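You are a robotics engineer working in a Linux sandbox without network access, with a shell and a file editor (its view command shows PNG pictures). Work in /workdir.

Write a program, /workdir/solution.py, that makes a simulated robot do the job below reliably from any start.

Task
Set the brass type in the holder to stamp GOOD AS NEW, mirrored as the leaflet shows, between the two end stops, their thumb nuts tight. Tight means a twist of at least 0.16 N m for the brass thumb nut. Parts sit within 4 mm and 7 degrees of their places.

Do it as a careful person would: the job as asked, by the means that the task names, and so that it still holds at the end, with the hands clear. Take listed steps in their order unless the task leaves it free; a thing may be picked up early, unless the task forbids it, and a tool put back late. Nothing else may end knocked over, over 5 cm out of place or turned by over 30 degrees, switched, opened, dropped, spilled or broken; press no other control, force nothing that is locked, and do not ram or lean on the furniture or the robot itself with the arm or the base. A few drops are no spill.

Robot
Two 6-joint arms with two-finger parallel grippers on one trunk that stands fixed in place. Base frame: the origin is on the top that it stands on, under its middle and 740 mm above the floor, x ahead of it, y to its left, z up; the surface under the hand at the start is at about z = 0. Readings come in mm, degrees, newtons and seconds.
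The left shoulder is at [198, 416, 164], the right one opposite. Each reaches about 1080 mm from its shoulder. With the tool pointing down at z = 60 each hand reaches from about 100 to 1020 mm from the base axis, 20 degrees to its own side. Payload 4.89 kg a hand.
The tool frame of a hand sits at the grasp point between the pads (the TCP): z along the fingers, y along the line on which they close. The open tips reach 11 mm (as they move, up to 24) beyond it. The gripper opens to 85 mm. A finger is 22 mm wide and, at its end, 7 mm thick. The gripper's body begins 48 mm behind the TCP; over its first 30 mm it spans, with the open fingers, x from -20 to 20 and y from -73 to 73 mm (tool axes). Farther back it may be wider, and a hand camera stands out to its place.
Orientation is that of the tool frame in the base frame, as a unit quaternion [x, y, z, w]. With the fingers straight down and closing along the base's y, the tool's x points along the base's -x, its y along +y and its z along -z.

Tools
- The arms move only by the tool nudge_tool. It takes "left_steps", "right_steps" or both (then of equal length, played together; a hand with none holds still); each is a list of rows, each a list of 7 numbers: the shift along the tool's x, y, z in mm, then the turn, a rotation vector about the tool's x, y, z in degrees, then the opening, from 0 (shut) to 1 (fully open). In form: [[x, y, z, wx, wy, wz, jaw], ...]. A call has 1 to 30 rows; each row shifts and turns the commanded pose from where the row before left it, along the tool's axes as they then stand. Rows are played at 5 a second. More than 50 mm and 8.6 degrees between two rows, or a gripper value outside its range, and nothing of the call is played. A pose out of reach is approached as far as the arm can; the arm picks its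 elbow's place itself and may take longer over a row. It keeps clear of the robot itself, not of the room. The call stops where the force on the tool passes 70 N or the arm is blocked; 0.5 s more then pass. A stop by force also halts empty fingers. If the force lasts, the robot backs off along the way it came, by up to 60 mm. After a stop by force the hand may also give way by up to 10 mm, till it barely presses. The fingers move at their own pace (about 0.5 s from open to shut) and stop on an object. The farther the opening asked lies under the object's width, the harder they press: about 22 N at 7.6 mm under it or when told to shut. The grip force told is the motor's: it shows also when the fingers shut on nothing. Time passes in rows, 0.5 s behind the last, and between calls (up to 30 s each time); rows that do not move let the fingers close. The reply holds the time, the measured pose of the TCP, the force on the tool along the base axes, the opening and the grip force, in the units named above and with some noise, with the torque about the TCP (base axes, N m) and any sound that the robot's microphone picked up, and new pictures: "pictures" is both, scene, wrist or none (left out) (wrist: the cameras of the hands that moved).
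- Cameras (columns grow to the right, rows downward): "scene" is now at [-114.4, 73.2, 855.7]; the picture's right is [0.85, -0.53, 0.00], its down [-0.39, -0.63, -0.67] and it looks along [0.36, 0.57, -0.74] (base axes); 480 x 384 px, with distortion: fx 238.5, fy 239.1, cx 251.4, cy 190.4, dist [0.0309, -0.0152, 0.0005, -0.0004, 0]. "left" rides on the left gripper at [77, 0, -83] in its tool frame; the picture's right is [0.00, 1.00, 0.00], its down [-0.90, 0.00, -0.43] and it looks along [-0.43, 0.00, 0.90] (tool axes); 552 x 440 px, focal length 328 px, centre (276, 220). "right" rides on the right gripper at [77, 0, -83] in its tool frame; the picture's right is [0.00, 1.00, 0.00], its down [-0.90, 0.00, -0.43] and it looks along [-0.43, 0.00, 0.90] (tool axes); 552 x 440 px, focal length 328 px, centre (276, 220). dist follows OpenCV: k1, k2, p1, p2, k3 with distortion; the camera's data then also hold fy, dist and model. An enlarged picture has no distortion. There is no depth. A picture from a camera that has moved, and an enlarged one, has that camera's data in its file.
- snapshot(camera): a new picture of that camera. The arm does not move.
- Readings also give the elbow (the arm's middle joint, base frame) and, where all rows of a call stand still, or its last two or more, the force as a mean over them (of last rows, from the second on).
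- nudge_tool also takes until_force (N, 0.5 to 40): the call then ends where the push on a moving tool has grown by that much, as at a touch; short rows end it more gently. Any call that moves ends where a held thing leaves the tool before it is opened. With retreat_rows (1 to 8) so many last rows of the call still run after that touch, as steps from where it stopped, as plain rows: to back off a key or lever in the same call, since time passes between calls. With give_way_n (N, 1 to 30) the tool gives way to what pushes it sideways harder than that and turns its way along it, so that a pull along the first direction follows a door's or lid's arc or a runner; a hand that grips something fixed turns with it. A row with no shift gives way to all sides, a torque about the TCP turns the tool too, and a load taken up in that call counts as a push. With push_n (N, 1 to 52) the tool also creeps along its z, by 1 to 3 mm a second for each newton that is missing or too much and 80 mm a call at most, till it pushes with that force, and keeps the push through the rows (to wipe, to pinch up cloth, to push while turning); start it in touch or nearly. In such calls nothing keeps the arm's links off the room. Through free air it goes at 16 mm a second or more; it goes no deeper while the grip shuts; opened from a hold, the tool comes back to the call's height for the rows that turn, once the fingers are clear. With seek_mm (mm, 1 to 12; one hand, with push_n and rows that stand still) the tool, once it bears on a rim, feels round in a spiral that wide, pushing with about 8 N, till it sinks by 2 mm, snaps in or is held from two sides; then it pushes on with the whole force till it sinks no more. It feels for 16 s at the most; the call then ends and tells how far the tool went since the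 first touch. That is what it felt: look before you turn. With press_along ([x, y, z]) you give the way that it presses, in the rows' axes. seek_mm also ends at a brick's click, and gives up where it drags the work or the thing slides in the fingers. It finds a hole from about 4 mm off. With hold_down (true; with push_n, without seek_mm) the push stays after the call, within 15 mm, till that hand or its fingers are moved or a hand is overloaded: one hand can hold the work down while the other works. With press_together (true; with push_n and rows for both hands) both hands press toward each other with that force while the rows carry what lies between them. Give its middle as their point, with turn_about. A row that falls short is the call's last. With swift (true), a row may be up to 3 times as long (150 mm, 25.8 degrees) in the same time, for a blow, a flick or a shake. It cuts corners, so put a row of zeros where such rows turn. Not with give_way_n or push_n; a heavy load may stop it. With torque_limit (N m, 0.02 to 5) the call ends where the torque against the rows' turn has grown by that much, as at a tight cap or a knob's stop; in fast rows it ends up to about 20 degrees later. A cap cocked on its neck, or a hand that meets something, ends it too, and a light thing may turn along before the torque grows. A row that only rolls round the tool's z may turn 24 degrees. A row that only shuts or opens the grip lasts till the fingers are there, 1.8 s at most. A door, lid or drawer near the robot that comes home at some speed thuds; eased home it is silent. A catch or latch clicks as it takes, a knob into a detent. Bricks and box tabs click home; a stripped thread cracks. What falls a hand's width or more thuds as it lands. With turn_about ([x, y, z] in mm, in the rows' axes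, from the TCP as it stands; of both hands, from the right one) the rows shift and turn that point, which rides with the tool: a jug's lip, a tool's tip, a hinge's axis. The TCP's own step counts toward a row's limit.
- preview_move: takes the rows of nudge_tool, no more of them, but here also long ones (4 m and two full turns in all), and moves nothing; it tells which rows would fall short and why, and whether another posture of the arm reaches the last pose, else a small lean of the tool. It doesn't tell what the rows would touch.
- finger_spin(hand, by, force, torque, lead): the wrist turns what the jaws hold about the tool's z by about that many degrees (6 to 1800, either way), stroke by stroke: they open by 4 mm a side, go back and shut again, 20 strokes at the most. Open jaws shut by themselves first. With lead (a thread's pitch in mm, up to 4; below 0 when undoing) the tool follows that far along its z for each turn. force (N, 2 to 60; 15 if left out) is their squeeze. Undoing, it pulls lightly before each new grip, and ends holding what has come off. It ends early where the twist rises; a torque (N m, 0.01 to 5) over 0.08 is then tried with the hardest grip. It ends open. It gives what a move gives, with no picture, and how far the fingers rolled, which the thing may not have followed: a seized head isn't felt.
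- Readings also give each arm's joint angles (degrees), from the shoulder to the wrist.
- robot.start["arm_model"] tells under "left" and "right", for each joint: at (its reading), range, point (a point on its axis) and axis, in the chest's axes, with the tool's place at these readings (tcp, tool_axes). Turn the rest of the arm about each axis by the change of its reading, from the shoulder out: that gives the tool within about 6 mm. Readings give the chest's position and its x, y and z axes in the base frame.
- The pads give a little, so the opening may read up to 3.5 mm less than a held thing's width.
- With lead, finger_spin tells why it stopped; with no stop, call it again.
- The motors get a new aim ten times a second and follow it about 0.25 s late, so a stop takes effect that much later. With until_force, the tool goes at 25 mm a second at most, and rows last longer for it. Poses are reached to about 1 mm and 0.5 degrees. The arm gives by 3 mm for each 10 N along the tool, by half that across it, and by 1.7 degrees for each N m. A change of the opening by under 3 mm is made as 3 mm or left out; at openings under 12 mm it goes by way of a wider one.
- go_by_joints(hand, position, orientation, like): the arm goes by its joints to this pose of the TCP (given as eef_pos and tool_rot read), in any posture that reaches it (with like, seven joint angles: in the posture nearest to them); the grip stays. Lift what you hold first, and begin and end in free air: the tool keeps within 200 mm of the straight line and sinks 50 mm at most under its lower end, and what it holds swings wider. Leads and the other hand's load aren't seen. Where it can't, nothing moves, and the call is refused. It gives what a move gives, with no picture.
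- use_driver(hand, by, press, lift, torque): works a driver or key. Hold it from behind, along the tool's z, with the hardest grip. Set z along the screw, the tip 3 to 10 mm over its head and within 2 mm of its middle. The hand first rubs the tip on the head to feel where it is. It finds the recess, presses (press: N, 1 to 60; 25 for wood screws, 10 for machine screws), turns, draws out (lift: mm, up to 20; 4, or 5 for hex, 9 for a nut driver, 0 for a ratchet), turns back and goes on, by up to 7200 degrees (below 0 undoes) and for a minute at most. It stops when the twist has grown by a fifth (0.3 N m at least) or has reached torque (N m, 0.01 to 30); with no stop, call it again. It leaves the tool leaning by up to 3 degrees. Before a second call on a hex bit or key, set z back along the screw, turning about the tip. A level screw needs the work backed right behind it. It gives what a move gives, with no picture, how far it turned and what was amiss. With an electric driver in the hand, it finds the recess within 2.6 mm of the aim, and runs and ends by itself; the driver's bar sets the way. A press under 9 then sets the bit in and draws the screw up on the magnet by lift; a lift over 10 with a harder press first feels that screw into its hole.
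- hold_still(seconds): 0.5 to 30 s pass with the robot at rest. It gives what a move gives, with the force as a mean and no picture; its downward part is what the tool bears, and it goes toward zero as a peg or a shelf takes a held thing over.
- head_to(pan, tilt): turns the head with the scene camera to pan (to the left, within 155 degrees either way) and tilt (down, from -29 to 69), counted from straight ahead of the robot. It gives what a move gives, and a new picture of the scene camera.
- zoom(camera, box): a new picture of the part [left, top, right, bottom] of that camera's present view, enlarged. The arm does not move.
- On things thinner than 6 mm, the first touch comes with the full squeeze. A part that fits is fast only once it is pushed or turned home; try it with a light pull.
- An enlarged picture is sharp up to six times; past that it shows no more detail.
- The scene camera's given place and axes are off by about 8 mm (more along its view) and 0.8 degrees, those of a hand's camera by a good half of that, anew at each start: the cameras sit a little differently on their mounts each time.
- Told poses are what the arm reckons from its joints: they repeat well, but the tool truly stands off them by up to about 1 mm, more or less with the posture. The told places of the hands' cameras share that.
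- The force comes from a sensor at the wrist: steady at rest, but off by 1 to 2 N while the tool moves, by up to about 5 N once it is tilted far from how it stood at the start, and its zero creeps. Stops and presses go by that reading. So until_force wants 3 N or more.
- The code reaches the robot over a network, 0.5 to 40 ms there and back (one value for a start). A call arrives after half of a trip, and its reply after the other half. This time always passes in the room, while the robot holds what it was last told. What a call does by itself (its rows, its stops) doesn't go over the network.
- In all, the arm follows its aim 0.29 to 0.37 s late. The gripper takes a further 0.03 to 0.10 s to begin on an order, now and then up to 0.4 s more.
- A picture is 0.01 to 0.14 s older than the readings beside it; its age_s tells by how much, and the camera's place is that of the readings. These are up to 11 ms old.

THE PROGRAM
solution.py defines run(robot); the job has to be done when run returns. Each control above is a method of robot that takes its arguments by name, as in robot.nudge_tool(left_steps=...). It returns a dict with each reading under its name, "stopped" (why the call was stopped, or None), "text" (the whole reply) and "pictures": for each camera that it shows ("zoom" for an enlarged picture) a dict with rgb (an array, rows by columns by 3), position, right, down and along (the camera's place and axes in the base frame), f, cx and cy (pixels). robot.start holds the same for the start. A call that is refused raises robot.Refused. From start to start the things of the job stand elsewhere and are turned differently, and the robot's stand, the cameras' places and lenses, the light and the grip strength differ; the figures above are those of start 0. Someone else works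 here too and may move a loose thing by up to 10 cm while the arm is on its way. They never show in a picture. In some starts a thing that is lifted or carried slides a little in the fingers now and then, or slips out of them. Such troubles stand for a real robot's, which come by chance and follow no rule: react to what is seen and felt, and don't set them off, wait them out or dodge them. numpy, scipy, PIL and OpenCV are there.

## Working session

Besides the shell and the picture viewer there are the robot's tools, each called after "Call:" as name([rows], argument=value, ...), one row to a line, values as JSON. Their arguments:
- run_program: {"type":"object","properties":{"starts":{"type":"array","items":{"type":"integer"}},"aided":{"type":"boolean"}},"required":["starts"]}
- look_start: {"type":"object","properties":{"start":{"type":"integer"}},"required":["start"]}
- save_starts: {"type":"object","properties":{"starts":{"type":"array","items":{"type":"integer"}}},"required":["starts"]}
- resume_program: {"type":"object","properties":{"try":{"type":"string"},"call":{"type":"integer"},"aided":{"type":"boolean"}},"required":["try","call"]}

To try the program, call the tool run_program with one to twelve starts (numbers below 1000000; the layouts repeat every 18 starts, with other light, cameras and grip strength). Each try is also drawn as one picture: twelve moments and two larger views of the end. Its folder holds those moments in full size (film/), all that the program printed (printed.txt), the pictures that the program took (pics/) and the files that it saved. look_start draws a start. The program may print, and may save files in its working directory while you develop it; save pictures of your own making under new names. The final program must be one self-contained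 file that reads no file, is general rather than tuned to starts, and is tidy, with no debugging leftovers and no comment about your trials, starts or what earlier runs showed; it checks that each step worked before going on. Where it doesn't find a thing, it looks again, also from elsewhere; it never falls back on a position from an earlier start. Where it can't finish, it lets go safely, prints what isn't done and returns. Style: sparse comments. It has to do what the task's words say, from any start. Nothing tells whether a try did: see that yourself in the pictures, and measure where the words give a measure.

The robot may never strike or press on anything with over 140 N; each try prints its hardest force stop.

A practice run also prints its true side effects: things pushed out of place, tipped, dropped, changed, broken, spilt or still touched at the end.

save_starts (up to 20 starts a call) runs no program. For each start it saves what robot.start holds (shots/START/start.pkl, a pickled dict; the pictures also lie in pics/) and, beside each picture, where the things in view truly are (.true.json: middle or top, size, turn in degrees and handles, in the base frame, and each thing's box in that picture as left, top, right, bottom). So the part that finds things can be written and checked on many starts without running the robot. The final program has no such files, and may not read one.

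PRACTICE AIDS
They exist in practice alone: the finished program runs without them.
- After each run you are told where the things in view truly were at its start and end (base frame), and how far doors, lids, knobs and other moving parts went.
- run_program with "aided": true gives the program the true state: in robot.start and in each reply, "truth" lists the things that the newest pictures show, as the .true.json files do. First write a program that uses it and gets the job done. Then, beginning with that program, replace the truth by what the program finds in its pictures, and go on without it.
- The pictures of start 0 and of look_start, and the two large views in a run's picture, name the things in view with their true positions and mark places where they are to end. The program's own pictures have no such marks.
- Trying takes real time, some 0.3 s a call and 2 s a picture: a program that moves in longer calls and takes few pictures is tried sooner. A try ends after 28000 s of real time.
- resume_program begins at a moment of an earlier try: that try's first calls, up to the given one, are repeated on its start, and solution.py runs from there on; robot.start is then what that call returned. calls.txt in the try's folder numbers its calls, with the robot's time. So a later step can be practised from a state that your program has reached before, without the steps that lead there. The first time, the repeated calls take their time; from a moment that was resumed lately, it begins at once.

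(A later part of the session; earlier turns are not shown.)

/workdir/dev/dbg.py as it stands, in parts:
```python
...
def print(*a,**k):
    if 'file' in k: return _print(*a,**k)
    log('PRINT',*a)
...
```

Call:
run_program(starts=[163,158,127,171,172,173])

```text
start 163: the program ran to its end; ended at 924 s after 567 calls; force stops 0; side effects: none; picture: runs/046_start163/film.png
truly, at the start (base frame, mm): letter g type middle [321.0, 410.0, 20.0], turned -78.0 degrees; letter o type middle [193.0, -152.0, 20.0], turned -84.0 degrees; letter o type middle [363.0, 474.0, 20.0], turned -78.0 degrees; letter d type middle [260.0, -104.0, 20.0], turned -66.0 degrees; letter s type middle [301.0, -140.0, 20.0], turned -84.0 degrees; letter n type middle [282.0, 406.0, 20.0], turned -82.0 degrees; letter e type middle [247.0, -146.0, 20.0], turned -84.0 degrees; letter w type middle [310.0, 463.0, 20.0], turned -78.0 degrees; black end stop middle [453.0, -13.0, 6.0], turned 9.0 degrees; black end stop middle [401.0, 225.0, 6.0], turned 116.0 degrees; brass thumb nut middle [448.0, 104.0, 6.0], turned -82.0 degrees; brass thumb nut middle [391.0, 74.0, 6.0], turned 97.0 degrees; leaflet middle [607.0, 228.0, 133.0], turned -93.0 degrees; letter l type middle [348.0, -80.0, 20.0], turned -84.0 degrees; type board middle [342.0, 442.0, 6.0], turned -78.0 degrees; dark heel lift middle [369.0, -244.0, 5.0], turned -80.0 degrees
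truly, at the end (base frame, mm): letter g type middle [309.0, 64.0, 34.0], turned -90.0 degrees; letter o type middle [309.0, 104.0, 34.0], turned -90.0 degrees; letter o type middle [309.0, 84.0, 34.0], turned 90.0 degrees; letter d type middle [309.0, 123.0, 34.0], turned -90.0 degrees; blank type space middle [309.0, 181.0, 32.0], turned -90.0 degrees; letter a type middle [309.0, 153.0, 34.0], turned -90.0 degrees; letter s type middle [309.0, 168.0, 34.0], turned -90.0 degrees; blank type space middle [309.0, 138.0, 32.0], turned -90.0 degrees; letter n type middle [309.0, 195.0, 34.0], turned -90.0 degrees; letter w type middle [309.0, 230.0, 34.0], turned -90.0 degrees; black end stop middle [309.0, 30.0, 28.0], turned -90.0 degrees; black end stop middle [309.0, 270.0, 28.0], turned 90.0 degrees; brass thumb nut middle [309.0, 283.0, 38.0], turned 1.0 degrees; brass thumb nut middle [309.0, 17.0, 38.0], turned 155.0 degrees; letter l type middle [348.0, -80.0, 20.0], turned -84.0 degrees; type board middle [271.0, -116.0, 6.0], turned -84.0 degrees

start 158: the program ran to its end; ended at 882 s after 517 calls; force stops 0; side effects: none; picture: runs/046_start158/film.png
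truly, at the start (base frame, mm): letter g type middle [176.0, 841.0, 20.0], turned -82.0 degrees; letter o type middle [215.0, 316.0, 20.0], turned -94.0 degrees; letter o type middle [221.0, 902.0, 20.0], turned -82.0 degrees; letter d type middle [273.0, 366.0, 20.0], turned -94.0 degrees; blank type space middle [176.0, 687.0, 10.0], turned 67.0 degrees; letter a type middle [115.0, 887.0, 20.0], turned -82.0 degrees; letter s type middle [323.0, 308.0, 20.0], turned -94.0 degrees; blank type space middle [345.0, 686.0, 10.0], turned 121.0 degrees; letter n type middle [122.0, 834.0, 20.0], turned -82.0 degrees; letter e type middle [281.0, 325.0, 20.0], turned -51.0 degrees; letter w type middle [168.0, 895.0, 20.0], turned -82.0 degrees; black end stop middle [398.0, 728.0, 6.0], turned 113.0 degrees; brass thumb nut middle [391.0, 570.0, 6.0], turned -113.0 degrees; brass thumb nut middle [330.0, 600.0, 6.0], turned -52.0 degrees; black rubber heel tip middle [409.0, 121.0, 5.0], turned -90.0 degrees; leaflet middle [583.0, -40.0, 133.0], turned -90.0 degrees
truly, at the end (base frame, mm): letter g type middle [259.0, 514.0, 34.0], turned -90.0 degrees; letter o type middle [259.0, 554.0, 34.0], turned 90.0 degrees; letter o type middle [259.0, 534.0, 34.0], turned 90.0 degrees; letter d type middle [259.0, 573.0, 34.0], turned -89.0 degrees; blank type space middle [259.0, 589.0, 32.0], turned 90.0 degrees; letter a type middle [259.0, 603.0, 34.0], turned -90.0 degrees; letter s type middle [259.0, 619.0, 34.0], turned -90.0 degrees; blank type space middle [259.0, 632.0, 32.0], turned 90.0 degrees; black end stop middle [259.0, 479.0, 28.0], turned -90.0 degrees; brass thumb nut middle [259.0, 733.0, 38.0], turned 22.0 degrees; type board middle [298.0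, 337.0, 6.0], turned -94.0 degrees; leaflet middle [569.0, 677.0, 133.0], turned -86.0 degrees; dark heel lift middle [319.0, 206.0, 5.0], turned -80.0 degrees; cracked heel lift middle [229.0, 206.0, 5.0], turned -78.0 degrees; pale heel lift middle [319.0, 121.0, 5.0], turned -88.0 degrees; new heel lift middle [229.0, 121.0, 5.0], turned -96.0 degrees

start 127: the program ran to its end; ended at 1048 s after 647 calls; force stops 0; side effects: none; picture: runs/046_start127/film.png
truly, at the start (base frame, mm): letter g type middle [321.0, 410.0, 20.0], turned -78.0 degrees; letter o type middle [193.0, -152.0, 20.0], turned -84.0 degrees; letter o type middle [363.0, 474.0, 20.0], turned -78.0 degrees; letter d type middle [260.0, -104.0, 20.0], turned -66.0 degrees; blank type space middle [154.0, 228.0, 10.0], turned 149.0 degrees; letter s type middle [301.0, -140.0, 20.0], turned -84.0 degrees; blank type space middle [131.0, 123.0, 10.0], turned -108.0 degrees; letter n type middle [282.0, 406.0, 20.0], turned -82.0 degrees; letter e type middle [247.0, -146.0, 20.0], turned -84.0 degrees; letter w type middle [310.0, 463.0, 20.0], turned -78.0 degrees; black end stop middle [453.0, -13.0, 6.0], turned 9.0 degrees; black end stop middle [401.0, 225.0, 6.0], turned 116.0 degrees; brass thumb nut middle [448.0, 104.0, 6.0], turned -82.0 degrees; brass thumb nut middle [391.0, 74.0, 6.0], turned 97.0 degrees; leaflet middle [607.0, 228.0, 133.0], turned -93.0 degrees; letter i type middle [374.0, 421.0, 20.0], turned -78.0 degrees
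truly, at the end (base frame, mm): letter g type middle [309.0, 65.0, 34.0], turned -90.0 degrees; letter o type middle [309.0, 104.0, 34.0], turned -90.0 degrees; letter o type middle [309.0, 84.0, 34.0], turned 90.0 degrees; letter d type middle [309.0, 123.0, 34.0], turned -90.0 degrees; letter a type middle [309.0, 153.0, 34.0], turned -90.0 degrees; letter s type middle [309.0, 169.0, 34.0], turned -90.0 degrees; blank type space middle [309.0, 138.0, 32.0], turned -90.0 degrees; letter n type middle [309.0, 196.0, 34.0], turned -90.0 degrees; letter e type middle [309.0, 212.0, 34.0], turned -90.0 degrees; letter w type middle [309.0, 231.0, 34.0], turned -90.0 degrees; black end stop middle [309.0, 30.0, 27.0], turned -90.0 degrees; black end stop middle [309.0, 271.0, 27.0], turned 90.0 degrees; brass thumb nut middle [309.0, 283.0, 38.0], turned -14.0 degrees; brass thumb nut middle [309.0, 17.0, 38.0], turned 166.0 degrees; letter l type middle [348.0, -80.0, 20.0], turned -84.0 degrees; type board middle [271.0, -116.0, 6.0], turned -84.0 degrees

start 171: the program ran to its end; ended at 1008 s after 620 calls; force stops 0; side effects: none; picture: runs/046_start171/film.png
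truly, at the start (base frame, mm): letter o type middle [254.0, -122.0, 20.0], turned 5.0 degrees; letter d type middle [313.0, -87.0, 20.0], turned -90.0 degrees; blank type space middle [236.0, 311.0, 10.0], turned 1.0 degrees; letter s type middle [367.0, -141.0, 20.0], turned -90.0 degrees; blank type space middle [373.0, 156.0, 10.0], turned -31.0 degrees; letter e type middle [313.0, -141.0, 20.0], turned -90.0 degrees; black end stop middle [452.0, 75.0, 6.0], turned -76.0 degrees; black end stop middle [434.0, 251.0, 6.0], turned 77.0 degrees; brass thumb nut middle [396.0, 70.0, 6.0], turned -66.0 degrees; brass thumb nut middle [436.0, 160.0, 6.0], turned -118.0 degrees; brown leather sample middle [339.0, 787.0, 19.0], turned -90.0 degrees; letter l type middle [421.0, -86.0, 20.0], turned -90.0 degrees; leaflet middle [597.0, 131.0, 133.0], turned -89.0 degrees; black leather sample middle [322.0, 705.0, 19.0], turned -90.0 degrees; grey leather sample middle [175.0, 787.0, 19.0], turned -90.0 degrees; sample board middle [254.0, 705.0, 8.0], turned -90.0 degrees
truly, at the end (base frame, mm): letter g type middle [309.0, 64.0, 34.0], turned -90.0 degrees; letter o type middle [309.0, 105.0, 34.0], turned 90.0 degrees; letter o type middle [309.0, 84.0, 34.0], turned 90.0 degrees; letter d type middle [309.0, 124.0, 34.0], turned -90.0 degrees; blank type space middle [309.0, 182.0, 32.0], turned 90.0 degrees; letter a type middle [309.0, 153.0, 34.0], turned -90.0 degrees; letter s type middle [309.0, 169.0, 34.0], turned -90.0 degrees; blank type space middle [309.0, 139.0, 32.0], turned -90.0 degrees; letter n type middle [309.0, 196.0, 34.0], turned -90.0 degrees; letter e type middle [309.0, 211.0, 34.0], turned -90.0 degrees; letter w type middle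 [309.0, 231.0, 34.0], turned -90.0 degrees; black end stop middle [309.0, 30.0, 28.0], turned -90.0 degrees; black end stop middle [309.0, 270.0, 28.0], turned 90.0 degrees; brass thumb nut middle [309.0, 283.0, 38.0], turned -28.0 degrees; brass thumb nut middle [309.0, 17.0, 38.0], turned -36.0 degrees; letter l type middle [421.0, -86.0, 20.0], turned -90.0 degrees

start 172: the program ran to its end; ended at 910 s after 574 calls; force stops 0; side effects: none; picture: runs/046_start172/film.png
truly, at the start (base frame, mm): letter g type middle [250.0, 355.0, 20.0], turned -79.0 degrees; letter o type middle [234.0, -186.0, 20.0], turned -165.0 degrees; letter d type middle [294.0, -133.0, 20.0], turned -91.0 degrees; blank type space middle [317.0, 180.0, 6.0], turned 24.0 degrees; letter s type middle [344.0, -212.0, 20.0], turned -39.0 degrees; blank type space middle [432.0, -231.0, 18.0], turned -128.0 degrees; letter e type middle [307.0, -193.0, 20.0], turned -96.0 degrees; black end stop middle [452.0, 82.0, 6.0], turned -82.0 degrees; black end stop middle [350.0, 251.0, 6.0], turned 105.0 degrees; brass thumb nut middle [363.0, 185.0, 6.0], turned -108.0 degrees; brass thumb nut middle [337.0, 54.0, 6.0], turned 30.0 degrees; leaflet middle [578.0, 52.0, 133.0], turned -90.0 degrees; letter l type middle [420.0, -149.0, 20.0], turned -96.0 degrees; type board middle [337.0, -168.0, 6.0], turned -96.0 degrees; dark heel lift middle [319.0, -294.0, 5.0], turned -80.0 degrees; black rubber heel tip middle [409.0, -379.0, 5.0], turned -90.0 degrees
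truly, at the end (base frame, mm): letter g type middle [259.0, 14.0, 34.0], turned -90.0 degrees; letter o type middle [259.0, 54.0, 34.0], turned -90.0 degrees; letter o type middle [259.0, 34.0, 34.0], turned -90.0 degrees; letter d type middle [259.0, 73.0, 34.0], turned -90.0 degrees; blank type space middle [259.0, 131.0, 32.0], turned -90.0 degrees; letter a type middle [259.0, 103.0, 34.0], turned -90.0 degrees; letter s type middle [259.0, 118.0, 34.0], turned -90.0 degrees; blank type space middle [259.0, 88.0, 32.0], turned -90.0 degrees; letter n type middle [259.0, 145.0, 34.0], turned -90.0 degrees; letter e type middle [259.0, 161.0, 34.0], turned -90.0 degrees; letter w type middle [259.0, 180.0, 34.0], turned -90.0 degrees; black end stop middle [259.0, -20.0, 27.0], turned -90.0 degrees; black end stop middle [259.0, 220.0, 28.0], turned 90.0 degrees; brass thumb nut middle [259.0, -33.0, 38.0], turned -27.0 degrees; brass thumb nut middle [259.0, 233.0, 38.0], turned 95.0 degrees; letter m type middle [259.0, -134.0, 20.0], turned -96.0 degrees

start 173: the program ran to its end; ended at 1708 s after 631 calls; force stops 0; side effects: none; picture: runs/046_start173/film.png
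truly, at the start (base frame, mm): letter g type middle [245.0, 353.0, 20.0], turned -89.0 degrees; letter o type middle [254.0, -189.0, 20.0], turned -95.0 degrees; letter o type middle [298.0, 408.0, 20.0], turned -89.0 degrees; letter d type middle [316.0, -153.0, 20.0], turned -42.0 degrees; letter s type middle [362.0, -197.0, 20.0], turned -95.0 degrees; letter e type middle [308.0, -193.0, 20.0], turned -95.0 degrees; black end stop middle [397.0, 10.0, 6.0], turned 87.0 degrees; black end stop middle [364.0, 222.0, 6.0], turned 97.0 degrees; brass thumb nut middle [335.0, 58.0, 6.0], turned -111.0 degrees; brass thumb nut middle [342.0, 161.0, 6.0], turned -70.0 degrees; letter l type middle [420.0, -148.0, 20.0], turned -95.0 degrees; leaflet middle [583.0, 100.0, 133.0], turned -90.0 degrees; type board middle [337.0, -168.0, 6.0], turned -95.0 degrees; black rubber heel tip middle [409.0, -379.0, 5.0], turned -90.0 degrees; leaflet middle [583.0, -540.0, 133.0], turned -90.0 degrees; dark heel lift middle [319.0, -294.0, 5.0], turned -80.0 degrees
truly, at the end (base frame, mm): letter g type middle [259.0, 14.0, 34.0], turned -90.0 degrees; letter o type middle [259.0, 54.0, 34.0], turned -90.0 degrees; letter o type middle [259.0, 34.0, 34.0], turned -90.0 degrees; letter d type middle [259.0, 73.0, 34.0], turned -90.0 degrees; blank type space middle [259.0, 88.0, 32.0], turned 90.0 degrees; letter a type middle [259.0, 103.0, 34.0], turned -90.0 degrees; letter s type middle [259.0, 118.0, 34.0], turned -90.0 degrees; blank type space middle [259.0, 131.0, 32.0], turned -90.0 degrees; letter n type middle [259.0, 145.0, 34.0], turned -90.0 degrees; letter e type middle [259.0, 161.0, 34.0], turned -90.0 degrees; letter w type middle [259.0, 181.0, 34.0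], turned -90.0 degrees; black end stop middle [260.0, 220.0, 28.0], turned 90.0 degrees; black end stop middle [259.0, -20.0, 27.0], turned -90.0 degrees; brass thumb nut middle [259.0, 233.0, 38.0], turned -53.0 degrees; brass thumb nut middle [259.0, -33.0, 38.0], turned -16.0 degrees; letter m type middle [258.0, -135.0, 20.0], turned -95.0 degrees
```

```bash
cd /workdir; for d in runs/046_*; do echo $d; grep -E "spin|PRINT|STOP|SOUND|end real" $d/log.txt | cut -c1-200; done
```

```text
runs/046_start127
  87 STOP stopped in row 4 (left hand): the held thing left the tool; the commanded pose is now the measured one
  87 PRINT the stop slipped out of the fingers
 249 spin [309.2  16.8  66. ] -> [309.4, 16.3, 63.9] ['fingers rolled: 750.0', 'strokes: 5'] None
 291 spin [309.4  16.3  63.9] -> [309.7, 16.8, 62.1] ['fingers rolled: 750.0', 'strokes: 5'] None
 343 spin [309.7  16.8  62.1] -> [309.6, 16.7, 60.1] ['fingers rolled: 672.0', 'strokes: 6'] the twist at the wrist rose to the torque asked for
 399 STOP the twist at the wrist rose to the torque asked for
 422 STOP stopped in row 4 (left hand): the held thing left the tool; the commanded pose is now the measured one
 422 PRINT the G slipped out of the fingers
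 882 spin [309.3 283.6  66. ] -> [309.2, 283.3, 63.3] ['fingers rolled: 750.0', 'strokes: 5'] None
 923 spin [309.2 283.3  63.3] -> [308.9, 283.3, 60.9] ['fingers rolled: 750.0', 'strokes: 5'] None
 975 spin [309.1 283.2  62.9] -> [309.9, 283.2, 61.1] ['fingers rolled: 663.0', 'strokes: 6'] the twist at the wrist rose to the torque asked for
1032 STOP the twist at the wrist rose to the torque asked for
1048 end real 807.1 142
runs/046_start158
 127 spin [259.6 466.1  65.8] -> [259.9, 466.2, 63.7] ['fingers rolled: 750.0', 'strokes: 6'] None
 176 spin [259.9 466.2  63.7] -> [259.2, 466.6, 60.6] ['fingers rolled: 750.0', 'strokes: 6'] None
 227 spin [258.9 466.3  62.7] -> [260.3, 465.5, 59.5] ['fingers rolled: 750.0', 'strokes: 8'] None
 287 spin [260.2 465.8  62.8] -> [260.3, 466.3, 62.6] ['fingers rolled: 90.0', 'strokes: 4'] the twist at the wrist rose to the torque asked for
 320 STOP the twist at the wrist rose to the torque asked for
 687 spin [259.9 733.2  65.4] -> [259.7, 733.2, 62.7] ['fingers rolled: 750.0', 'strokes: 6'] None
 745 spin [259.7 733.2  62.7] -> [259.8, 733.7, 59.4] ['fingers rolled: 750.0', 'strokes: 6'] None
 798 spin [259.8 733.6  62.9] -> [260.0, 733.4, 59.7] ['fingers rolled: 702.0', 'strokes: 7'] the twist at the wrist rose to the torque asked for
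 854 STOP the twist at the wrist rose to the torque asked for
 882 end real 712.0 105
runs/046_start163
 123 spin [309.6  16.9  66.2] -> [309.1, 16.7, 63.8] ['fingers rolled: 750.0', 'strokes: 5'] None
 165 spin [309.1  16.7  63.8] -> [309.1, 16.7, 61.8] ['fingers rolled: 750.0', 'strokes: 5'] None
 217 spin [309.4  16.7  62.8] -> [309.6, 16.4, 60.7] ['fingers rolled: 670.0', 'strokes: 6'] the twist at the wrist rose to the torque asked for
 274 STOP the twist at the wrist rose to the torque asked for
 545 STOP stopped in row 4 (right hand): the held thing left the tool; the commanded pose is now the measured one
 545 PRINT the N slipped out of the fingers
 698 STOP stopped in row 4 (left hand): the held thing left the tool; the commanded pose is now the measured one
 698 PRINT the stop slipped out of the fingers
 759 spin [309.3 284.   65.9] -> [309.4, 283.8, 63.3] ['fingers rolled: 750.0', 'strokes: 5'] None
 800 spin [309.4 283.8  63.3] -> [310.1, 283.6, 59.9] ['fingers rolled: 750.0', 'strokes: 5'] None
 851 spin [310.2 283.6  63.2] -> [309.4, 283.8, 60.1] ['fingers rolled: 684.0', 'strokes: 6'] the twist at the wrist rose to the torque asked for
 909 STOP the twist at the wrist rose to the torque asked for
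 924 end real 745.7 121
runs/046_start171
 116 spin [309.2  17.8  65.7] -> [309.5, 17.3, 63.3] ['fingers rolled: 750.0', 'strokes: 5'] None
 157 spin [309.5  17.3  63.3] -> [309.5, 17.2, 60.9] ['fingers rolled: 750.0', 'strokes: 5'] None
 210 spin [309.4  17.2  63. ] -> [309.4, 17.4, 59.8] ['fingers rolled: 698.0', 'strokes: 6'] the twist at the wrist rose to the torque asked for
 267 STOP the twist at the wrist rose to the torque asked for
 837 STOP stopped in row 3 (right hand): it sank and bears again, or is held from two sides; the commanded pose is now the measured one
 837 spin [308.7 282.1  65.2] -> [309.1, 283.1, 62.5] ['fingers rolled: 750.0', 'strokes: 6'] None
 886 spin [309.1 283.1  62.5] -> [309.1, 282.7, 60.8] ['fingers rolled: 750.0', 'strokes: 6'] None
 940 spin [309.  282.6  62.8] -> [308.8, 282.8, 61.4] ['fingers rolled: 661.0', 'strokes: 7'] the twist at the wrist rose to the torque asked for
 996 STOP the twist at the wrist rose to the torque asked for
1008 end real 768.0 112
runs/046_start172
 122 spin [259.1 -33.   65.5] -> [258.7, -33.8, 63.1] ['fingers rolled: 750.0', 'strokes: 5'] None
 162 spin [258.7 -33.8  63.1] -> [258.7, -32.8, 60.9] ['fingers rolled: 750.0', 'strokes: 5'] None
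 213 spin [258.8 -33.   62.9] -> [259.7, -33.5, 61.8] ['fingers rolled: 657.0', 'strokes: 6'] the twist at the wrist rose to the torque asked for
 267 STOP the twist at the wrist rose to the torque asked for
 739 spin [258.3 232.9  65.6] -> [258.3, 233.9, 62.7] ['fingers rolled: 750.0', 'strokes: 6'] None
 788 spin [258.3 233.9  62.7] -> [258.3, 233.7, 59.4] ['fingers rolled: 750.0', 'strokes: 6'] None
 841 spin [258.1 233.6  62.4] -> [258.1, 233.5, 60.1] ['fingers rolled: 672.0', 'strokes: 7'] the twist at the wrist rose to the torque asked for
 898 STOP the twist at the wrist rose to the torque asked for
 910 end real 736.1 114
runs/046_start173
 132 spin [259.  -32.6  66.2] -> [258.8, -33.7, 63.7] ['fingers rolled: 750.0', 'strokes: 5'] None
 173 spin [258.8 -33.7  63.7] -> [259.2, -33.3, 61.4] ['fingers rolled: 750.0', 'strokes: 5'] None
 225 spin [259.  -33.2  62.4] -> [259.6, -33.3, 59.5] ['fingers rolled: 750.0', 'strokes: 5'] None
 278 spin [259.5 -33.3  62.5] -> [259.3, -33.3, 61.7] ['fingers rolled: 468.0', 'strokes: 8'] None
 348 spin [259.5 -33.   62.8] -> [259.2, -33.3, 62.0] ['fingers rolled: 631.0', 'strokes: 6'] None
 411 spin [259.2 -33.3  62. ] -> [259.4, -32.9, 60.8] ['fingers rolled: 750.0', 'strokes: 6'] None
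 476 spin [259.5 -32.9  62.8] -> [259.5, -33.1, 61.9] ['fingers rolled: 750.0', 'strokes: 6'] None
 548 PRINT the nut does not get tight
 565 spin [259.  -34.2  62.3] -> [259.1, -33.2, 61.5] ['fingers rolled: 750.0', 'strokes: 6'] None
 623 spin [259.  -33.3  62.4] -> [259.1, -33.3, 60.6] ['fingers rolled: 750.0', 'strokes: 5'] None
 683 spin [259.2 -33.3  62.8] -> [259.2, -33.4, 61.5] ['fingers rolled: 750.0', 'strokes: 5'] None
 738 spin [259.5 -33.4  62.4] -> [259.0, -33.6, 61.8] ['fingers rolled: 750.0', 'strokes: 5'] None
 793 spin [259.2 -33.6  62.7] -> [259.1, -33.6, 62.2] ['fingers rolled: 720.0', 'strokes: 7'] None
 857 spin [259.1 -33.6  62.2] -> [258.2, -33.1, 60.8] ['fingers rolled: 750.0', 'strokes: 6'] None
 926 spin [258.5 -33.2  62.6] -> [258.7, -33.7, 62.6] ['fingers rolled: 750.0', 'strokes: 6'] None
 986 PRINT the nut does not get tight
 994 STOP stopped in row 3 (left hand): the held thing left the tool; the commanded pose is now the measured one
 994 PRINT the nut slipped out of the fingers
1070 spin [259.2 -33.9  63.1] -> [258.3, -33.8, 63.3] ['fingers rolled: 210.0', 'strokes: 5'] the twist at the wrist rose to the torque asked for
1109 STOP the twist at the wrist rose to the torque asked for
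1513 spin [259.  234.1  66.3] -> [258.8, 233.5, 64.1] ['fingers rolled: 750.0', 'strokes: 6'] None
1564 spin [258.8 233.5  64.1] -> [259.1, 234.2, 63.0] ['fingers rolled: 750.0', 'strokes: 6'] None
1615 spin [259.1 234.2  63. ] -> [259.4, 234.3, 60.8] ['fingers rolled: 750.0', 'strokes: 6'] None
1669 spin [259.5 234.4  62.8] -> [259.4, 234.4, 63.2] ['fingers rolled: 131.0', 'strokes: 4'] the twist at the wrist rose to the torque asked for
1695 STOP the twist at the wrist rose to the torque asked for
1708 end real 1227.4 127
```

```bash
cd /workdir; grep -n -B2 "finger_spin" runs/046_start173/calls.txt | head -50; cat > solution.py <<'E'
import numpy as np
Z=59.8
def run(robot):
    r=robot.start
    side='right' if r['right_grip_width']<40 and abs(r['right_eef_pos'][2])<100 else 'left'
    def show(r): print(round(r['t']),r[side+'_eef_pos'],r[side+'_contact_force'],r[side+'_ft_torque'],r[side+'_grip_width'],r[side+'_finger_force'],r[side+'_joint angles'][-1],r['stopped'] if 'stopped' in r else '','|',[l for l in r.get('text','').splitlines() if 'roll' in l or 'stroke' in l])
    show(r)
    for i in range(3):
        w=r[side+'_grip_width']/85
        r=robot.nudge_tool(**{side+'_steps':[[0,0,r[side+'_eef_pos'][2]-Z,0,0,0,w]]+[[0,0,0,0,0,0,w]]*2}); show(r)
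        r=robot.finger_spin(hand=side,by=750,force=20,torque=0.25,lead=1.0); show(r)
        if r['stopped']: break
    print(r['text'])
E
grep -n "finger_force\|took" runs/046_start173/log.txt | head -5
```

```text
123-123 129.0 s nudge_tool
124-124 131.7 s nudge_tool
125:125 172.8 s finger_spin
126:126 221.9 s finger_spin
127-127 223.4 s nudge_tool
128-128 224.7 s nudge_tool
129:129 275.0 s finger_spin
130-130 276.5 s nudge_tool
131-131 277.8 s nudge_tool
132:132 345.6 s finger_spin
133-133 347.1 s nudge_tool
134-134 348.4 s nudge_tool
135:135 410.6 s finger_spin
136:136 473.4 s finger_spin
137-137 474.9 s nudge_tool
138-138 476.2 s nudge_tool
139:139 537.1 s finger_spin
--
158-158 564.0 s nudge_tool
159-159 565.3 s nudge_tool
160:160 620.6 s finger_spin
161-161 622.1 s nudge_tool
162-162 623.4 s nudge_tool
163:163 680.2 s finger_spin
164-164 681.7 s nudge_tool
165-165 683.0 s nudge_tool
166:166 735.4 s finger_spin
167-167 736.9 s nudge_tool
168-168 738.2 s nudge_tool
169:169 790.5 s finger_spin
170-170 792.0 s nudge_tool
171-171 793.3 s nudge_tool
172:172 857.3 s finger_spin
173:173 922.8 s finger_spin
174-174 924.3 s nudge_tool
175-175 925.6 s nudge_tool
176:176 981.6 s finger_spin
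--
244-244 1068.6 s nudge_tool
245-245 1069.9 s nudge_tool
246:246 1109.4 s finger_spin
--
610-610 1510.9 s nudge_tool
611-611 1513.4 s nudge_tool
612:612 1564.3 s finger_spin
613:613 1615.3 s finger_spin
614:614 1666.0 s finger_spin
615-615 1667.5 s nudge_tool
616-616 1668.8 s nudge_tool
617:617 1695.4 s finger_spin
11:  87 took v37 20.8 [ 0.9  0.  24.3] s0.97 [-0.2 -0.  -0.8]
21: 122 took v41 23.2 [ 0.3 -0.  21.4] s0.85 [ 0.3 -0.1  0.4]
37: 562 took v45 22.8 [ 0.  -0.  22.2] s0.68 [-0.1 -1.1  0.1]
50: 993 took v48 22.3 [ 0.2  0.  23.1] s0.95 [-0.   0.6  0.2]
60:1067 took v66 23.2 [ 0.4 -0.  21.3] s0.81 [ 0.3 -1.   0.3]
```

Call:
resume_program(try="046_start173", call=129)

```text
start 173: the program ran to its end; ended at 333 s after 2 calls; force stops 0; side effects: none; picture: runs/047_start173/film.png
truly, at the start (base frame, mm): letter g type middle [245.0, 353.0, 20.0], turned -89.0 degrees; letter o type middle [254.0, -189.0, 20.0], turned -95.0 degrees; letter o type middle [298.0, 408.0, 20.0], turned -89.0 degrees; letter d type middle [316.0, -153.0, 20.0], turned -42.0 degrees; letter s type middle [362.0, -197.0, 20.0], turned -95.0 degrees; letter e type middle [308.0, -193.0, 20.0], turned -95.0 degrees; black end stop middle [397.0, 10.0, 6.0], turned 87.0 degrees; black end stop middle [364.0, 222.0, 6.0], turned 97.0 degrees; brass thumb nut middle [335.0, 58.0, 6.0], turned -111.0 degrees; brass thumb nut middle [342.0, 161.0, 6.0], turned -70.0 degrees; letter l type middle [420.0, -148.0, 20.0], turned -95.0 degrees; leaflet middle [583.0, 100.0, 133.0], turned -90.0 degrees; type board middle [337.0, -168.0, 6.0], turned -95.0 degrees; black rubber heel tip middle [409.0, -379.0, 5.0], turned -90.0 degrees; leaflet middle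 [583.0, -540.0, 133.0], turned -90.0 degrees; dark heel lift middle [319.0, -294.0, 5.0], turned -80.0 degrees
truly, at the end (base frame, mm): letter g type middle [245.0, 353.0, 20.0], turned -89.0 degrees; letter o type middle [254.0, -189.0, 20.0], turned -95.0 degrees; letter o type middle [298.0, 408.0, 20.0], turned -89.0 degrees; letter d type middle [316.0, -153.0, 20.0], turned -42.0 degrees; letter a type middle [203.0, 421.0, 20.0], turned -118.0 degrees; letter s type middle [362.0, -197.0, 20.0], turned -95.0 degrees; blank type space middle [432.0, 25.0, 10.0], turned -69.0 degrees; letter n type middle [191.0, 352.0, 20.0], turned -89.0 degrees; letter e type middle [308.0, -193.0, 20.0], turned -95.0 degrees; letter w type middle [244.0, 407.0, 20.0], turned -89.0 degrees; black end stop middle [397.0, 10.0, 6.0], turned 87.0 degrees; black end stop middle [259.0, -20.0, 28.0], turned -90.0 degrees; letter m type middle [258.0, -135.0, 20.0], turned -95.0 degrees; type board middle [337.0, -168.0, 6.0], turned -95.0 degrees; letter l type middle [420.0, -148.0, 20.0], turned -95.0 degrees; cracked heel lift middle [229.0, -294.0, 5.0], turned -78.0 degrees
275 [259.5, -33.2, 59.3] [-0.5, -0.4, 1.0] [0.06, -0.07, 0.02] 34.8 0.0 -130.0 None | ['fingers rolled: 750.0', 'strokes: 5']
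276 [259.4, -33.3, 60.2] [-0.4, -0.3, 1.1] [0.05, -0.06, 0.02] 34.8 0.0 -130.0 None | []
333 [259.4, -33.7, 59.4] [-0.6, 0.0, 1.1] [0.01, -0.09, 0.02] 34.8 0.0 -29.0 the twist at the wrist rose to the torque asked for | ['fingers rolled: 438.0', 'strokes: 6']
t: 332.9
left_eef_pos: [259.4, -33.7, 59.4]
left_tool_rot: [0.637, 0.771, -0.007, -0.004]
left_contact_force: [-0.6, 0.0, 1.1]
left_mean force: [-0.47, 0.06, 1.13]
left_ft_torque: [0.01, -0.09, 0.02]
left_grip_width: 34.8
left_finger_force: 0.0
left_joint angles: [50.2, 13.4, 0.0, 121.2, 134.2, 89.2, -29.0]
left_elbow: [117.9, 340.0, 577.2]
right_eef_pos: [421.0, -329.9, 400.0]
right_tool_rot: [-0.001, 1.0, -0.002, -0.002]
right_contact_force: [-0.9, 0.1, -0.6]
right_mean force: [-0.98, 0.13, -0.59]
right_ft_torque: [-0.04, -0.13, -0.01]
right_grip_width: 85.2
right_finger_force: 0.2
right_joint angles: [-7.0, -18.7, 0.0, 97.6, 78.7, 90.2, -7.1]
right_elbow: [-75.0, -395.9, 567.1]
chest position: [0.0, -0.2, 164.1]
chest axes: [[1.0, 0.0, 0.0], [0.0, 1.0, 0.0], [0.0, 0.0, 1.0]]
head pan, tilt: [19.7, 57.5]
fingers rolled: 438.0
strokes: 6
stopped: the twist at the wrist rose to the torque asked for
```

```bash
cd /workdir; sed -n 10,75p runs/046_start173/log.txt | cut -c1-220
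```

```text
  81 plan left  (364.3,222.3,30.1|-83,0.0) 33.0 -> (259.2,-20.7,52.1|90,0.0) 
  87 took v37 20.8 [ 0.9  0.  24.3] s0.97 [-0.2 -0.  -0.8]
  96 held [ 0.3 -0.  25.5] s0.92 [-0.1 -0.   0.   0.   0.   0.1]
  96 holder v38 [258.7 100.    0. ] 0.1 share 0.93 [-0.3  0.4 -0.2  0. ]
 105 lower -1.3 [-0.4 -0.  -1.3] [ 0.  -0.2  1.1]
 107 released (258.5,-21.1,51.7|90,0.6)
 109 check v39 True stop(258.3,-20.4,28.6|0 h11 s0.81) [-0.6 -0.1  1.1 -0.  -0.   0.2]
 109 == step 1nut
 111 plan left  (341.7,160.4,26.8|192,0.0) 35.3 -> (259.2,-33.7,59.8|-90,0.0) 
 115 look v40 nut(341.7,160.4,5.9|72 h11 s0.98) -> nut(340.9,161.2,7.0|72 h11 s0.93)
 115 plan left  (340.9,161.2,26.8|192,0.0) 35.3 -> (259.2,-33.7,59.8|-90,0.0) 
 122 took v41 23.2 [ 0.3 -0.  21.4] s0.85 [ 0.3 -0.1  0.4]
 126 held [ 0.7  0.  20.4] s0.97 [ 0.4  0.  -1.  -0.  -0.1 -0. ]
 126 holder v42 [258.9 100.    0. ] 0.1 share 0.92 [ 0.2 -0.1 -0.2 -0. ]
 132 lower 1.3 [-0.1 -0.   1.3] [-0.3 -0.5  0.7]
 132 spin [259.  -32.6  66.2] -> [258.8, -33.7, 63.7] ['fingers rolled: 750.0', 'strokes: 5'] None
 173 spin [258.8 -33.7  63.7] -> [259.2, -33.3, 61.4] ['fingers rolled: 750.0', 'strokes: 5'] None
 225 spin [259.  -33.2  62.4] -> [259.6, -33.3, 59.5] ['fingers rolled: 750.0', 'strokes: 5'] None
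 278 spin [259.5 -33.3  62.5] -> [259.3, -33.3, 61.7] ['fingers rolled: 468.0', 'strokes: 8'] None
 348 spin [259.5 -33.   62.8] -> [259.2, -33.3, 62.0] ['fingers rolled: 631.0', 'strokes: 6'] None
 411 spin [259.2 -33.3  62. ] -> [259.4, -32.9, 60.8] ['fingers rolled: 750.0', 'strokes: 6'] None
 476 spin [259.5 -32.9  62.8] -> [259.5, -33.1, 61.9] ['fingers rolled: 750.0', 'strokes: 6'] None
 548 check v43 True nut(259.0,-33.7,39.7|0 h11 s0.84) [-0.1 -0.4  1.2 -0.   0.  -0. ]
 548 PRINT the nut does not get tight
 548 plan left  (259.1,-33.3,58.8|90,0.0) 35.3 -> (259.2,-33.7,59.8|-90,0.0) 
 556 look v44 nut(259.1,-33.3,38.5|0 h11 s1.00) -> nut(258.9,-33.1,38.7|0 h11 s1.00)
 556 plan left  (258.9,-33.1,58.8|90,0.0) 35.3 -> (259.2,-33.7,59.8|-90,0.0) 
 562 took v45 22.8 [ 0.  -0.  22.2] s0.68 [-0.1 -1.1  0.1]
 565 spin [259.  -34.2  62.3] -> [259.1, -33.2, 61.5] ['fingers rolled: 750.0', 'strokes: 6'] None
 623 spin [259.  -33.3  62.4] -> [259.1, -33.3, 60.6] ['fingers rolled: 750.0', 'strokes: 5'] None
 683 spin [259.2 -33.3  62.8] -> [259.2, -33.4, 61.5] ['fingers rolled: 750.0', 'strokes: 5'] None
 738 spin [259.5 -33.4  62.4] -> [259.0, -33.6, 61.8] ['fingers rolled: 750.0', 'strokes: 5'] None
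 793 spin [259.2 -33.6  62.7] -> [259.1, -33.6, 62.2] ['fingers rolled: 720.0', 'strokes: 7'] None
 857 spin [259.1 -33.6  62.2] -> [258.2, -33.1, 60.8] ['fingers rolled: 750.0', 'strokes: 6'] None
 926 spin [258.5 -33.2  62.6] -> [258.7, -33.7, 62.6] ['fingers rolled: 750.0', 'strokes: 6'] None
 986 check v46 True nut(259.0,-32.7,39.2|0 h11 s0.89) [-0.1  0.6  0.7 -0.   0.  -0. ]
 986 PRINT the nut does not get tight
 986 plan left  (259.1,-23.6,59.5|90,-25.0) 35.3 -> (179.0,80.5,25.7|90,55.0) DETOUR
 988 look v47 nut(259.1,-33.3,38.5|-180 h11 s1.00) -> nut(259.0,-33.1,38.8|-180 h11 s1.00)
 988 plan left  (259.0,-23.3,59.8|90,-25.0) 35.3 -> (179.0,80.5,25.7|90,55.0) DETOUR
 993 took v48 22.3 [ 0.2  0.  23.1] s0.95 [-0.   0.6  0.2]
 994 STOP stopped in row 3 (left hand): the held thing left the tool; the commanded pose is now the measured one
 994 PRINT the nut slipped out of the fingers
1023 locate v57-60 [ 314.2 -284.2   14. ] nut(326.4,-281.7,12.3|-96 h23 s0.02) tilt 90
1050 locate v61-64 [258.8 -31.9  35. ] nut(259.0,-33.3,38.7|-158 h11 s0.93) tilt 0
1050 locate v61-64 [259.  -33.3  38.7] space(258.9,-34.4,39.0|54 h20 s0.28) tilt 81
1050 search nut [258.8 -31.9  70.6] -> nut(259.0,-33.3,38.7|-158 h11 s1.00)
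1050 plan left  (259.0,-33.3,58.8|112,0.0) 35.3 -> (259.2,-33.7,59.8|-90,0.0) 
1060 look v65 nut(259.0,-33.3,38.7|-158 h11 s1.00) -> nut(258.7,-32.8,38.9|-158 h11 s1.00)
1060 plan left  (258.7,-32.8,58.8|112,0.0) 32.3 -> (259.2,-33.7,59.8|-90,0.0) 
1067 took v66 23.2 [ 0.4 -0.  21.3] s0.81 [ 0.3 -1.   0.3]
1070 spin [259.2 -33.9  63.1] -> [258.3, -33.8, 63.3] ['fingers rolled: 210.0', 'strokes: 5'] the twist at the wrist rose to the torque asked for
1109 STOP the twist at the wrist rose to the torque asked for
1116 check v67 True nut(258.9,-32.9,39.2|0 h11 s0.86) [-0.2  0.4  0.7 -0.  -0.  -0. ]
1116 == step 2G
1116 plan right  (244.8,355.3,44.3|-90,0.0) 33.0 -> (259.2,17.2,58.3|-90,0.0) 
1129 parked left
1140 look v68 G(244.8,352.3,20.4|0 h23 s1.01) -> G(244.8,353.0,20.1|1 h23 s0.98)
1140 plan right  (244.8,356.0,44.3|-89,0.0) 33.0 -> (259.2,17.2,58.3|-90,0.0) 
1146 took v69 20.8 [ 3.1 -0.  24.7] s0.95 [0.1 0.3 0.4]
1152 held [ 2.8 -0.1 24.4] s0.76 [-0.3 -0.1 -0.3 -0.   0.2  0. ]
1152 holder v70 [258.9  99.8   0. ] 0.1 share 0.96 [-0.1  0.3  0.6  0. ]
1159 lower 0.1 [-0.1  0.3  0.1] [-0.4  0.4  0.3]
1163 released (259.1,16.9,58.6|270,0.1)
1165 check v71 True G(258.8,15.2,33.4|0 h23 s0.87) [-0.3  0.7 -0.1 -0.  -0.   0. ]
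1165 == step 3O
```

```bash
cd /workdir; sed -i 's/^Z=.*/Z=60.4/; s/lead=1.0/lead=0.1/' solution.py; sed -i "s/    print(r\['text'\])//" solution.py; cat solution.py | tail -8
```

```text
    def show(r): print(round(r['t']),r[side+'_eef_pos'],r[side+'_contact_force'],r[side+'_ft_torque'],r[side+'_grip_width'],r[side+'_finger_force'],r[side+'_joint angles'][-1],r['stopped'] if 'stopped' in r else '','|',[l for l in r.get('text','').splitlines() if 'roll' in l or 'stroke' in l])
    show(r)
    for i in range(3):
        w=r[side+'_grip_width']/85
        r=robot.nudge_tool(**{side+'_steps':[[0,0,r[side+'_eef_pos'][2]-Z,0,0,0,w]]+[[0,0,0,0,0,0,w]]*2}); show(r)
        r=robot.finger_spin(hand=side,by=750,force=20,torque=0.25,lead=0.1); show(r)
        if r['stopped']: break
```

Call:
resume_program(try="046_start173", call=129)

```text
start 173: the program ran to its end; ended at 410 s after 4 calls; force stops 0; side effects: none; picture: runs/048_start173/film.png
truly, at the start (base frame, mm): letter g type middle [245.0, 353.0, 20.0], turned -89.0 degrees; letter o type middle [254.0, -189.0, 20.0], turned -95.0 degrees; letter o type middle [298.0, 408.0, 20.0], turned -89.0 degrees; letter d type middle [316.0, -153.0, 20.0], turned -42.0 degrees; letter s type middle [362.0, -197.0, 20.0], turned -95.0 degrees; letter e type middle [308.0, -193.0, 20.0], turned -95.0 degrees; black end stop middle [397.0, 10.0, 6.0], turned 87.0 degrees; black end stop middle [364.0, 222.0, 6.0], turned 97.0 degrees; brass thumb nut middle [335.0, 58.0, 6.0], turned -111.0 degrees; brass thumb nut middle [342.0, 161.0, 6.0], turned -70.0 degrees; letter l type middle [420.0, -148.0, 20.0], turned -95.0 degrees; leaflet middle [583.0, 100.0, 133.0], turned -90.0 degrees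; type board middle [337.0, -168.0, 6.0], turned -95.0 degrees; black rubber heel tip middle [409.0, -379.0, 5.0], turned -90.0 degrees; leaflet middle [583.0, -540.0, 133.0], turned -90.0 degrees; dark heel lift middle [319.0, -294.0, 5.0], turned -80.0 degrees
truly, at the end (base frame, mm): letter g type middle [245.0, 353.0, 20.0], turned -89.0 degrees; letter o type middle [254.0, -189.0, 20.0], turned -95.0 degrees; letter o type middle [298.0, 408.0, 20.0], turned -89.0 degrees; letter d type middle [316.0, -153.0, 20.0], turned -42.0 degrees; letter a type middle [203.0, 421.0, 20.0], turned -118.0 degrees; letter s type middle [362.0, -197.0, 20.0], turned -95.0 degrees; blank type space middle [432.0, 25.0, 10.0], turned -69.0 degrees; letter n type middle [191.0, 352.0, 20.0], turned -89.0 degrees; letter e type middle [308.0, -193.0, 20.0], turned -95.0 degrees; letter w type middle [244.0, 407.0, 20.0], turned -89.0 degrees; black end stop middle [397.0, 10.0, 6.0], turned 87.0 degrees; black end stop middle [259.0, -20.0, 28.0], turned -90.0 degrees; brass thumb nut middle [259.0, -33.0, 38.0], turned -7.0 degrees; letter m type middle [258.0, -135.0, 20.0], turned -95.0 degrees; type board middle [337.0, -168.0, 6.0], turned -95.0 degrees; letter l type middle [420.0, -148.0, 20.0], turned -95.0 degrees
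275 [259.5, -33.2, 59.3] [-0.5, -0.4, 1.0] [0.06, -0.07, 0.02] 34.8 0.0 -130.0 None | ['fingers rolled: 750.0', 'strokes: 5']
276 [259.4, -33.3, 60.2] [-0.3, -0.1, 1.1] [0.01, -0.04, 0.02] 34.8 0.0 -130.0 None | []
337 [259.6, -33.1, 59.2] [-0.3, -0.2, 1.1] [0.04, -0.04, 0.02] 34.4 0.0 -151.6 None | ['fingers rolled: 561.0', 'strokes: 7']
338 [259.7, -33.0, 60.9] [-0.4, 0.0, 0.7] [0.01, -0.05, 0.02] 34.4 0.1 -151.6 None | []
410 [259.5, -33.7, 60.3] [-0.1, -0.2, 0.9] [0.04, -0.03, 0.03] 36.0 0.0 -34.0 the twist at the wrist rose to the torque asked for | ['fingers rolled: 597.0', 'strokes: 8']
```

Call:
resume_program(try="042_start163", call=603)

```text
start 163: the program ran to its end; ended at 977 s after 2 calls; force stops 0; side effects: none; picture: runs/049_start163/film.png
truly, at the start (base frame, mm): letter g type middle [321.0, 410.0, 20.0], turned -78.0 degrees; letter o type middle [193.0, -152.0, 20.0], turned -84.0 degrees; letter o type middle [363.0, 474.0, 20.0], turned -78.0 degrees; letter d type middle [260.0, -104.0, 20.0], turned -66.0 degrees; letter s type middle [301.0, -140.0, 20.0], turned -84.0 degrees; letter n type middle [282.0, 406.0, 20.0], turned -82.0 degrees; letter e type middle [247.0, -146.0, 20.0], turned -84.0 degrees; letter w type middle [310.0, 463.0, 20.0], turned -78.0 degrees; black end stop middle [453.0, -13.0, 6.0], turned 9.0 degrees; black end stop middle [401.0, 225.0, 6.0], turned 116.0 degrees; brass thumb nut middle [448.0, 104.0, 6.0], turned -82.0 degrees; brass thumb nut middle [391.0, 74.0, 6.0], turned 97.0 degrees; leaflet middle [607.0, 228.0, 133.0], turned -93.0 degrees; letter l type middle [348.0, -80.0, 20.0], turned -84.0 degrees; type board middle [342.0, 442.0, 6.0], turned -78.0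 degrees; dark heel lift middle [369.0, -244.0, 5.0], turned -80.0 degrees
truly, at the end (base frame, mm): letter g type middle [309.0, 65.0, 34.0], turned -90.0 degrees; letter o type middle [309.0, 104.0, 34.0], turned -90.0 degrees; letter o type middle [309.0, 84.0, 34.0], turned 90.0 degrees; letter d type middle [309.0, 123.0, 34.0], turned -90.0 degrees; letter n type middle [309.0, 196.0, 34.0], turned -90.0 degrees; letter e type middle [309.0, 211.0, 34.0], turned -90.0 degrees; letter w type middle [309.0, 231.0, 34.0], turned -90.0 degrees; black end stop middle [309.0, 30.0, 28.0], turned -90.0 degrees; black end stop middle [309.0, 271.0, 28.0], turned 90.0 degrees; brass thumb nut middle [309.0, 283.0, 38.0], turned -23.0 degrees; brass thumb nut middle [309.0, 17.0, 38.0], turned -176.0 degrees; type board middle [342.0, 442.0, 6.0], turned -78.0 degrees; leaflet middle [607.0, 228.0, 133.0], turned -93.0 degrees; letter l type middle [348.0, -80.0, 20.0], turned -84.0 degrees; black rubber heel tip middle [459.0, -329.0, 5.0], turned -90.0 degrees; pale heel lift middle [369.0, -329.0, 5.0], turned -88.0 degrees
940 [310.0, 283.6, 58.6] [0.5, -0.4, 0.7] [0.07, 0.07, 0.0] 34.8 0.2 -149.1 None | ['fingers rolled: 900.0', 'strokes: 6']
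942 [310.1, 283.9, 60.7] [0.2, -0.6, 0.1] [0.11, 0.01, -0.01] 34.8 0.0 -149.1 None | []
977 [309.8, 282.6, 60.1] [0.3, -0.7, 0.1] [0.12, 0.03, 0.01] 34.8 0.0 -60.7 the twist at the wrist rose to the torque asked for | ['fingers rolled: 181.0', 'strokes: 5']
```

```bash
cd /workdir; cat > solution.py <<'E'
import numpy as np
Z=60.4; T=0.2
def run(robot):
    r=robot.start
    side='right' if r['right_grip_width']<40 and abs(r['right_eef_pos'][2])<100 else 'left'
    def show(r): print(round(r['t']),r[side+'_eef_pos'],r[side+'_ft_torque'],r[side+'_grip_width'],r[side+'_finger_force'],r[side+'_joint angles'][-1],r['stopped'] if 'stopped' in r else '','|',[l for l in r.get('text','').splitlines() if 'roll' in l or 'stroke' in l])
    for i in range(3):
        w=r[side+'_grip_width']/85
        r=robot.nudge_tool(**{side+'_steps':[[0,0,r[side+'_eef_pos'][2]-Z,0,0,0,w]]+[[0,0,0,0,0,0,w]]*2})
        r=robot.finger_spin(hand=side,by=750,force=20,torque=T,lead=0.1); show(r)
        if r['stopped']: break
    r=robot.nudge_tool(**{side+'_steps':[[0,0,0,0,0,0,0]]*4}); show(r)
    out=[]
    for k in range(14):
        r=robot.nudge_tool(**{side+'_steps':[[0,0,0,0,0,-1.5,0]]+[[0,0,0,0,0,0,0]]*2}); out.append((r[side+'_joint angles'][-1],r[side+'_ft_torque'][2]))
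    print(out)
E
```

```text
(no output)
```

Call:
resume_program(try="046_start173", call=129)

```text
start 173: the program ran to its end; ended at 316 s after 17 calls; force stops 0; side effects: type nut1 is still touched; picture: runs/050_start173/film.png
truly, at the start (base frame, mm): letter g type middle [245.0, 353.0, 20.0], turned -89.0 degrees; letter o type middle [254.0, -189.0, 20.0], turned -95.0 degrees; letter o type middle [298.0, 408.0, 20.0], turned -89.0 degrees; letter d type middle [316.0, -153.0, 20.0], turned -42.0 degrees; letter s type middle [362.0, -197.0, 20.0], turned -95.0 degrees; letter e type middle [308.0, -193.0, 20.0], turned -95.0 degrees; black end stop middle [397.0, 10.0, 6.0], turned 87.0 degrees; black end stop middle [364.0, 222.0, 6.0], turned 97.0 degrees; brass thumb nut middle [335.0, 58.0, 6.0], turned -111.0 degrees; brass thumb nut middle [342.0, 161.0, 6.0], turned -70.0 degrees; letter l type middle [420.0, -148.0, 20.0], turned -95.0 degrees; leaflet middle [583.0, 100.0, 133.0], turned -90.0 degrees; type board middle [337.0, -168.0, 6.0], turned -95.0 degrees; black rubber heel tip middle [409.0, -379.0, 5.0], turned -90.0 degrees; leaflet middle [583.0, -540.0, 133.0], turned -90.0 degrees; dark heel lift middle [319.0, -294.0, 5.0], turned -80.0 degrees
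truly, at the end (base frame, mm): letter g type middle [245.0, 353.0, 20.0], turned -89.0 degrees; letter o type middle [254.0, -189.0, 20.0], turned -95.0 degrees; letter o type middle [298.0, 408.0, 20.0], turned -89.0 degrees; letter d type middle [316.0, -153.0, 20.0], turned -42.0 degrees; letter a type middle [203.0, 421.0, 20.0], turned -118.0 degrees; letter s type middle [362.0, -197.0, 20.0], turned -95.0 degrees; blank type space middle [432.0, 25.0, 10.0], turned -69.0 degrees; letter n type middle [191.0, 352.0, 20.0], turned -89.0 degrees; letter e type middle [308.0, -193.0, 20.0], turned -95.0 degrees; letter w type middle [244.0, 407.0, 20.0], turned -89.0 degrees; black end stop middle [397.0, 10.0, 6.0], turned 87.0 degrees; black end stop middle [259.0, -20.0, 28.0], turned -90.0 degrees; brass thumb nut middle [259.0, -33.0, 38.0], turned 12.0 degrees; letter m type middle [258.0, -135.0, 20.0], turned -95.0 degrees; type board middle [337.0, -168.0, 6.0], turned -95.0 degrees; letter l type middle [420.0, -148.0, 20.0], turned -95.0 degrees
296 [259.6, -33.2, 60.1] [0.06, -0.1, 0.02] 34.8 0.0 44.0 the twist at the wrist rose to the torque asked for | ['fingers rolled: 0.0', 'strokes: 2']
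297 [259.6, -33.2, 60.3] [0.12, -0.07, 0.05] 22.3 19.8 44.0 None | []
[(45.5, -0.01), (47.0, -0.03), (48.3, -0.09), (49.6, -0.17), (51.5, -0.1), (52.8, -0.08), (54.2, -0.07), (55.7, -0.09), (57.3, -0.09), (58.7, -0.06), (60.4, -0.07), (61.8, -0.04), (63.3, -0.04), (64.7, -0.03)]
```

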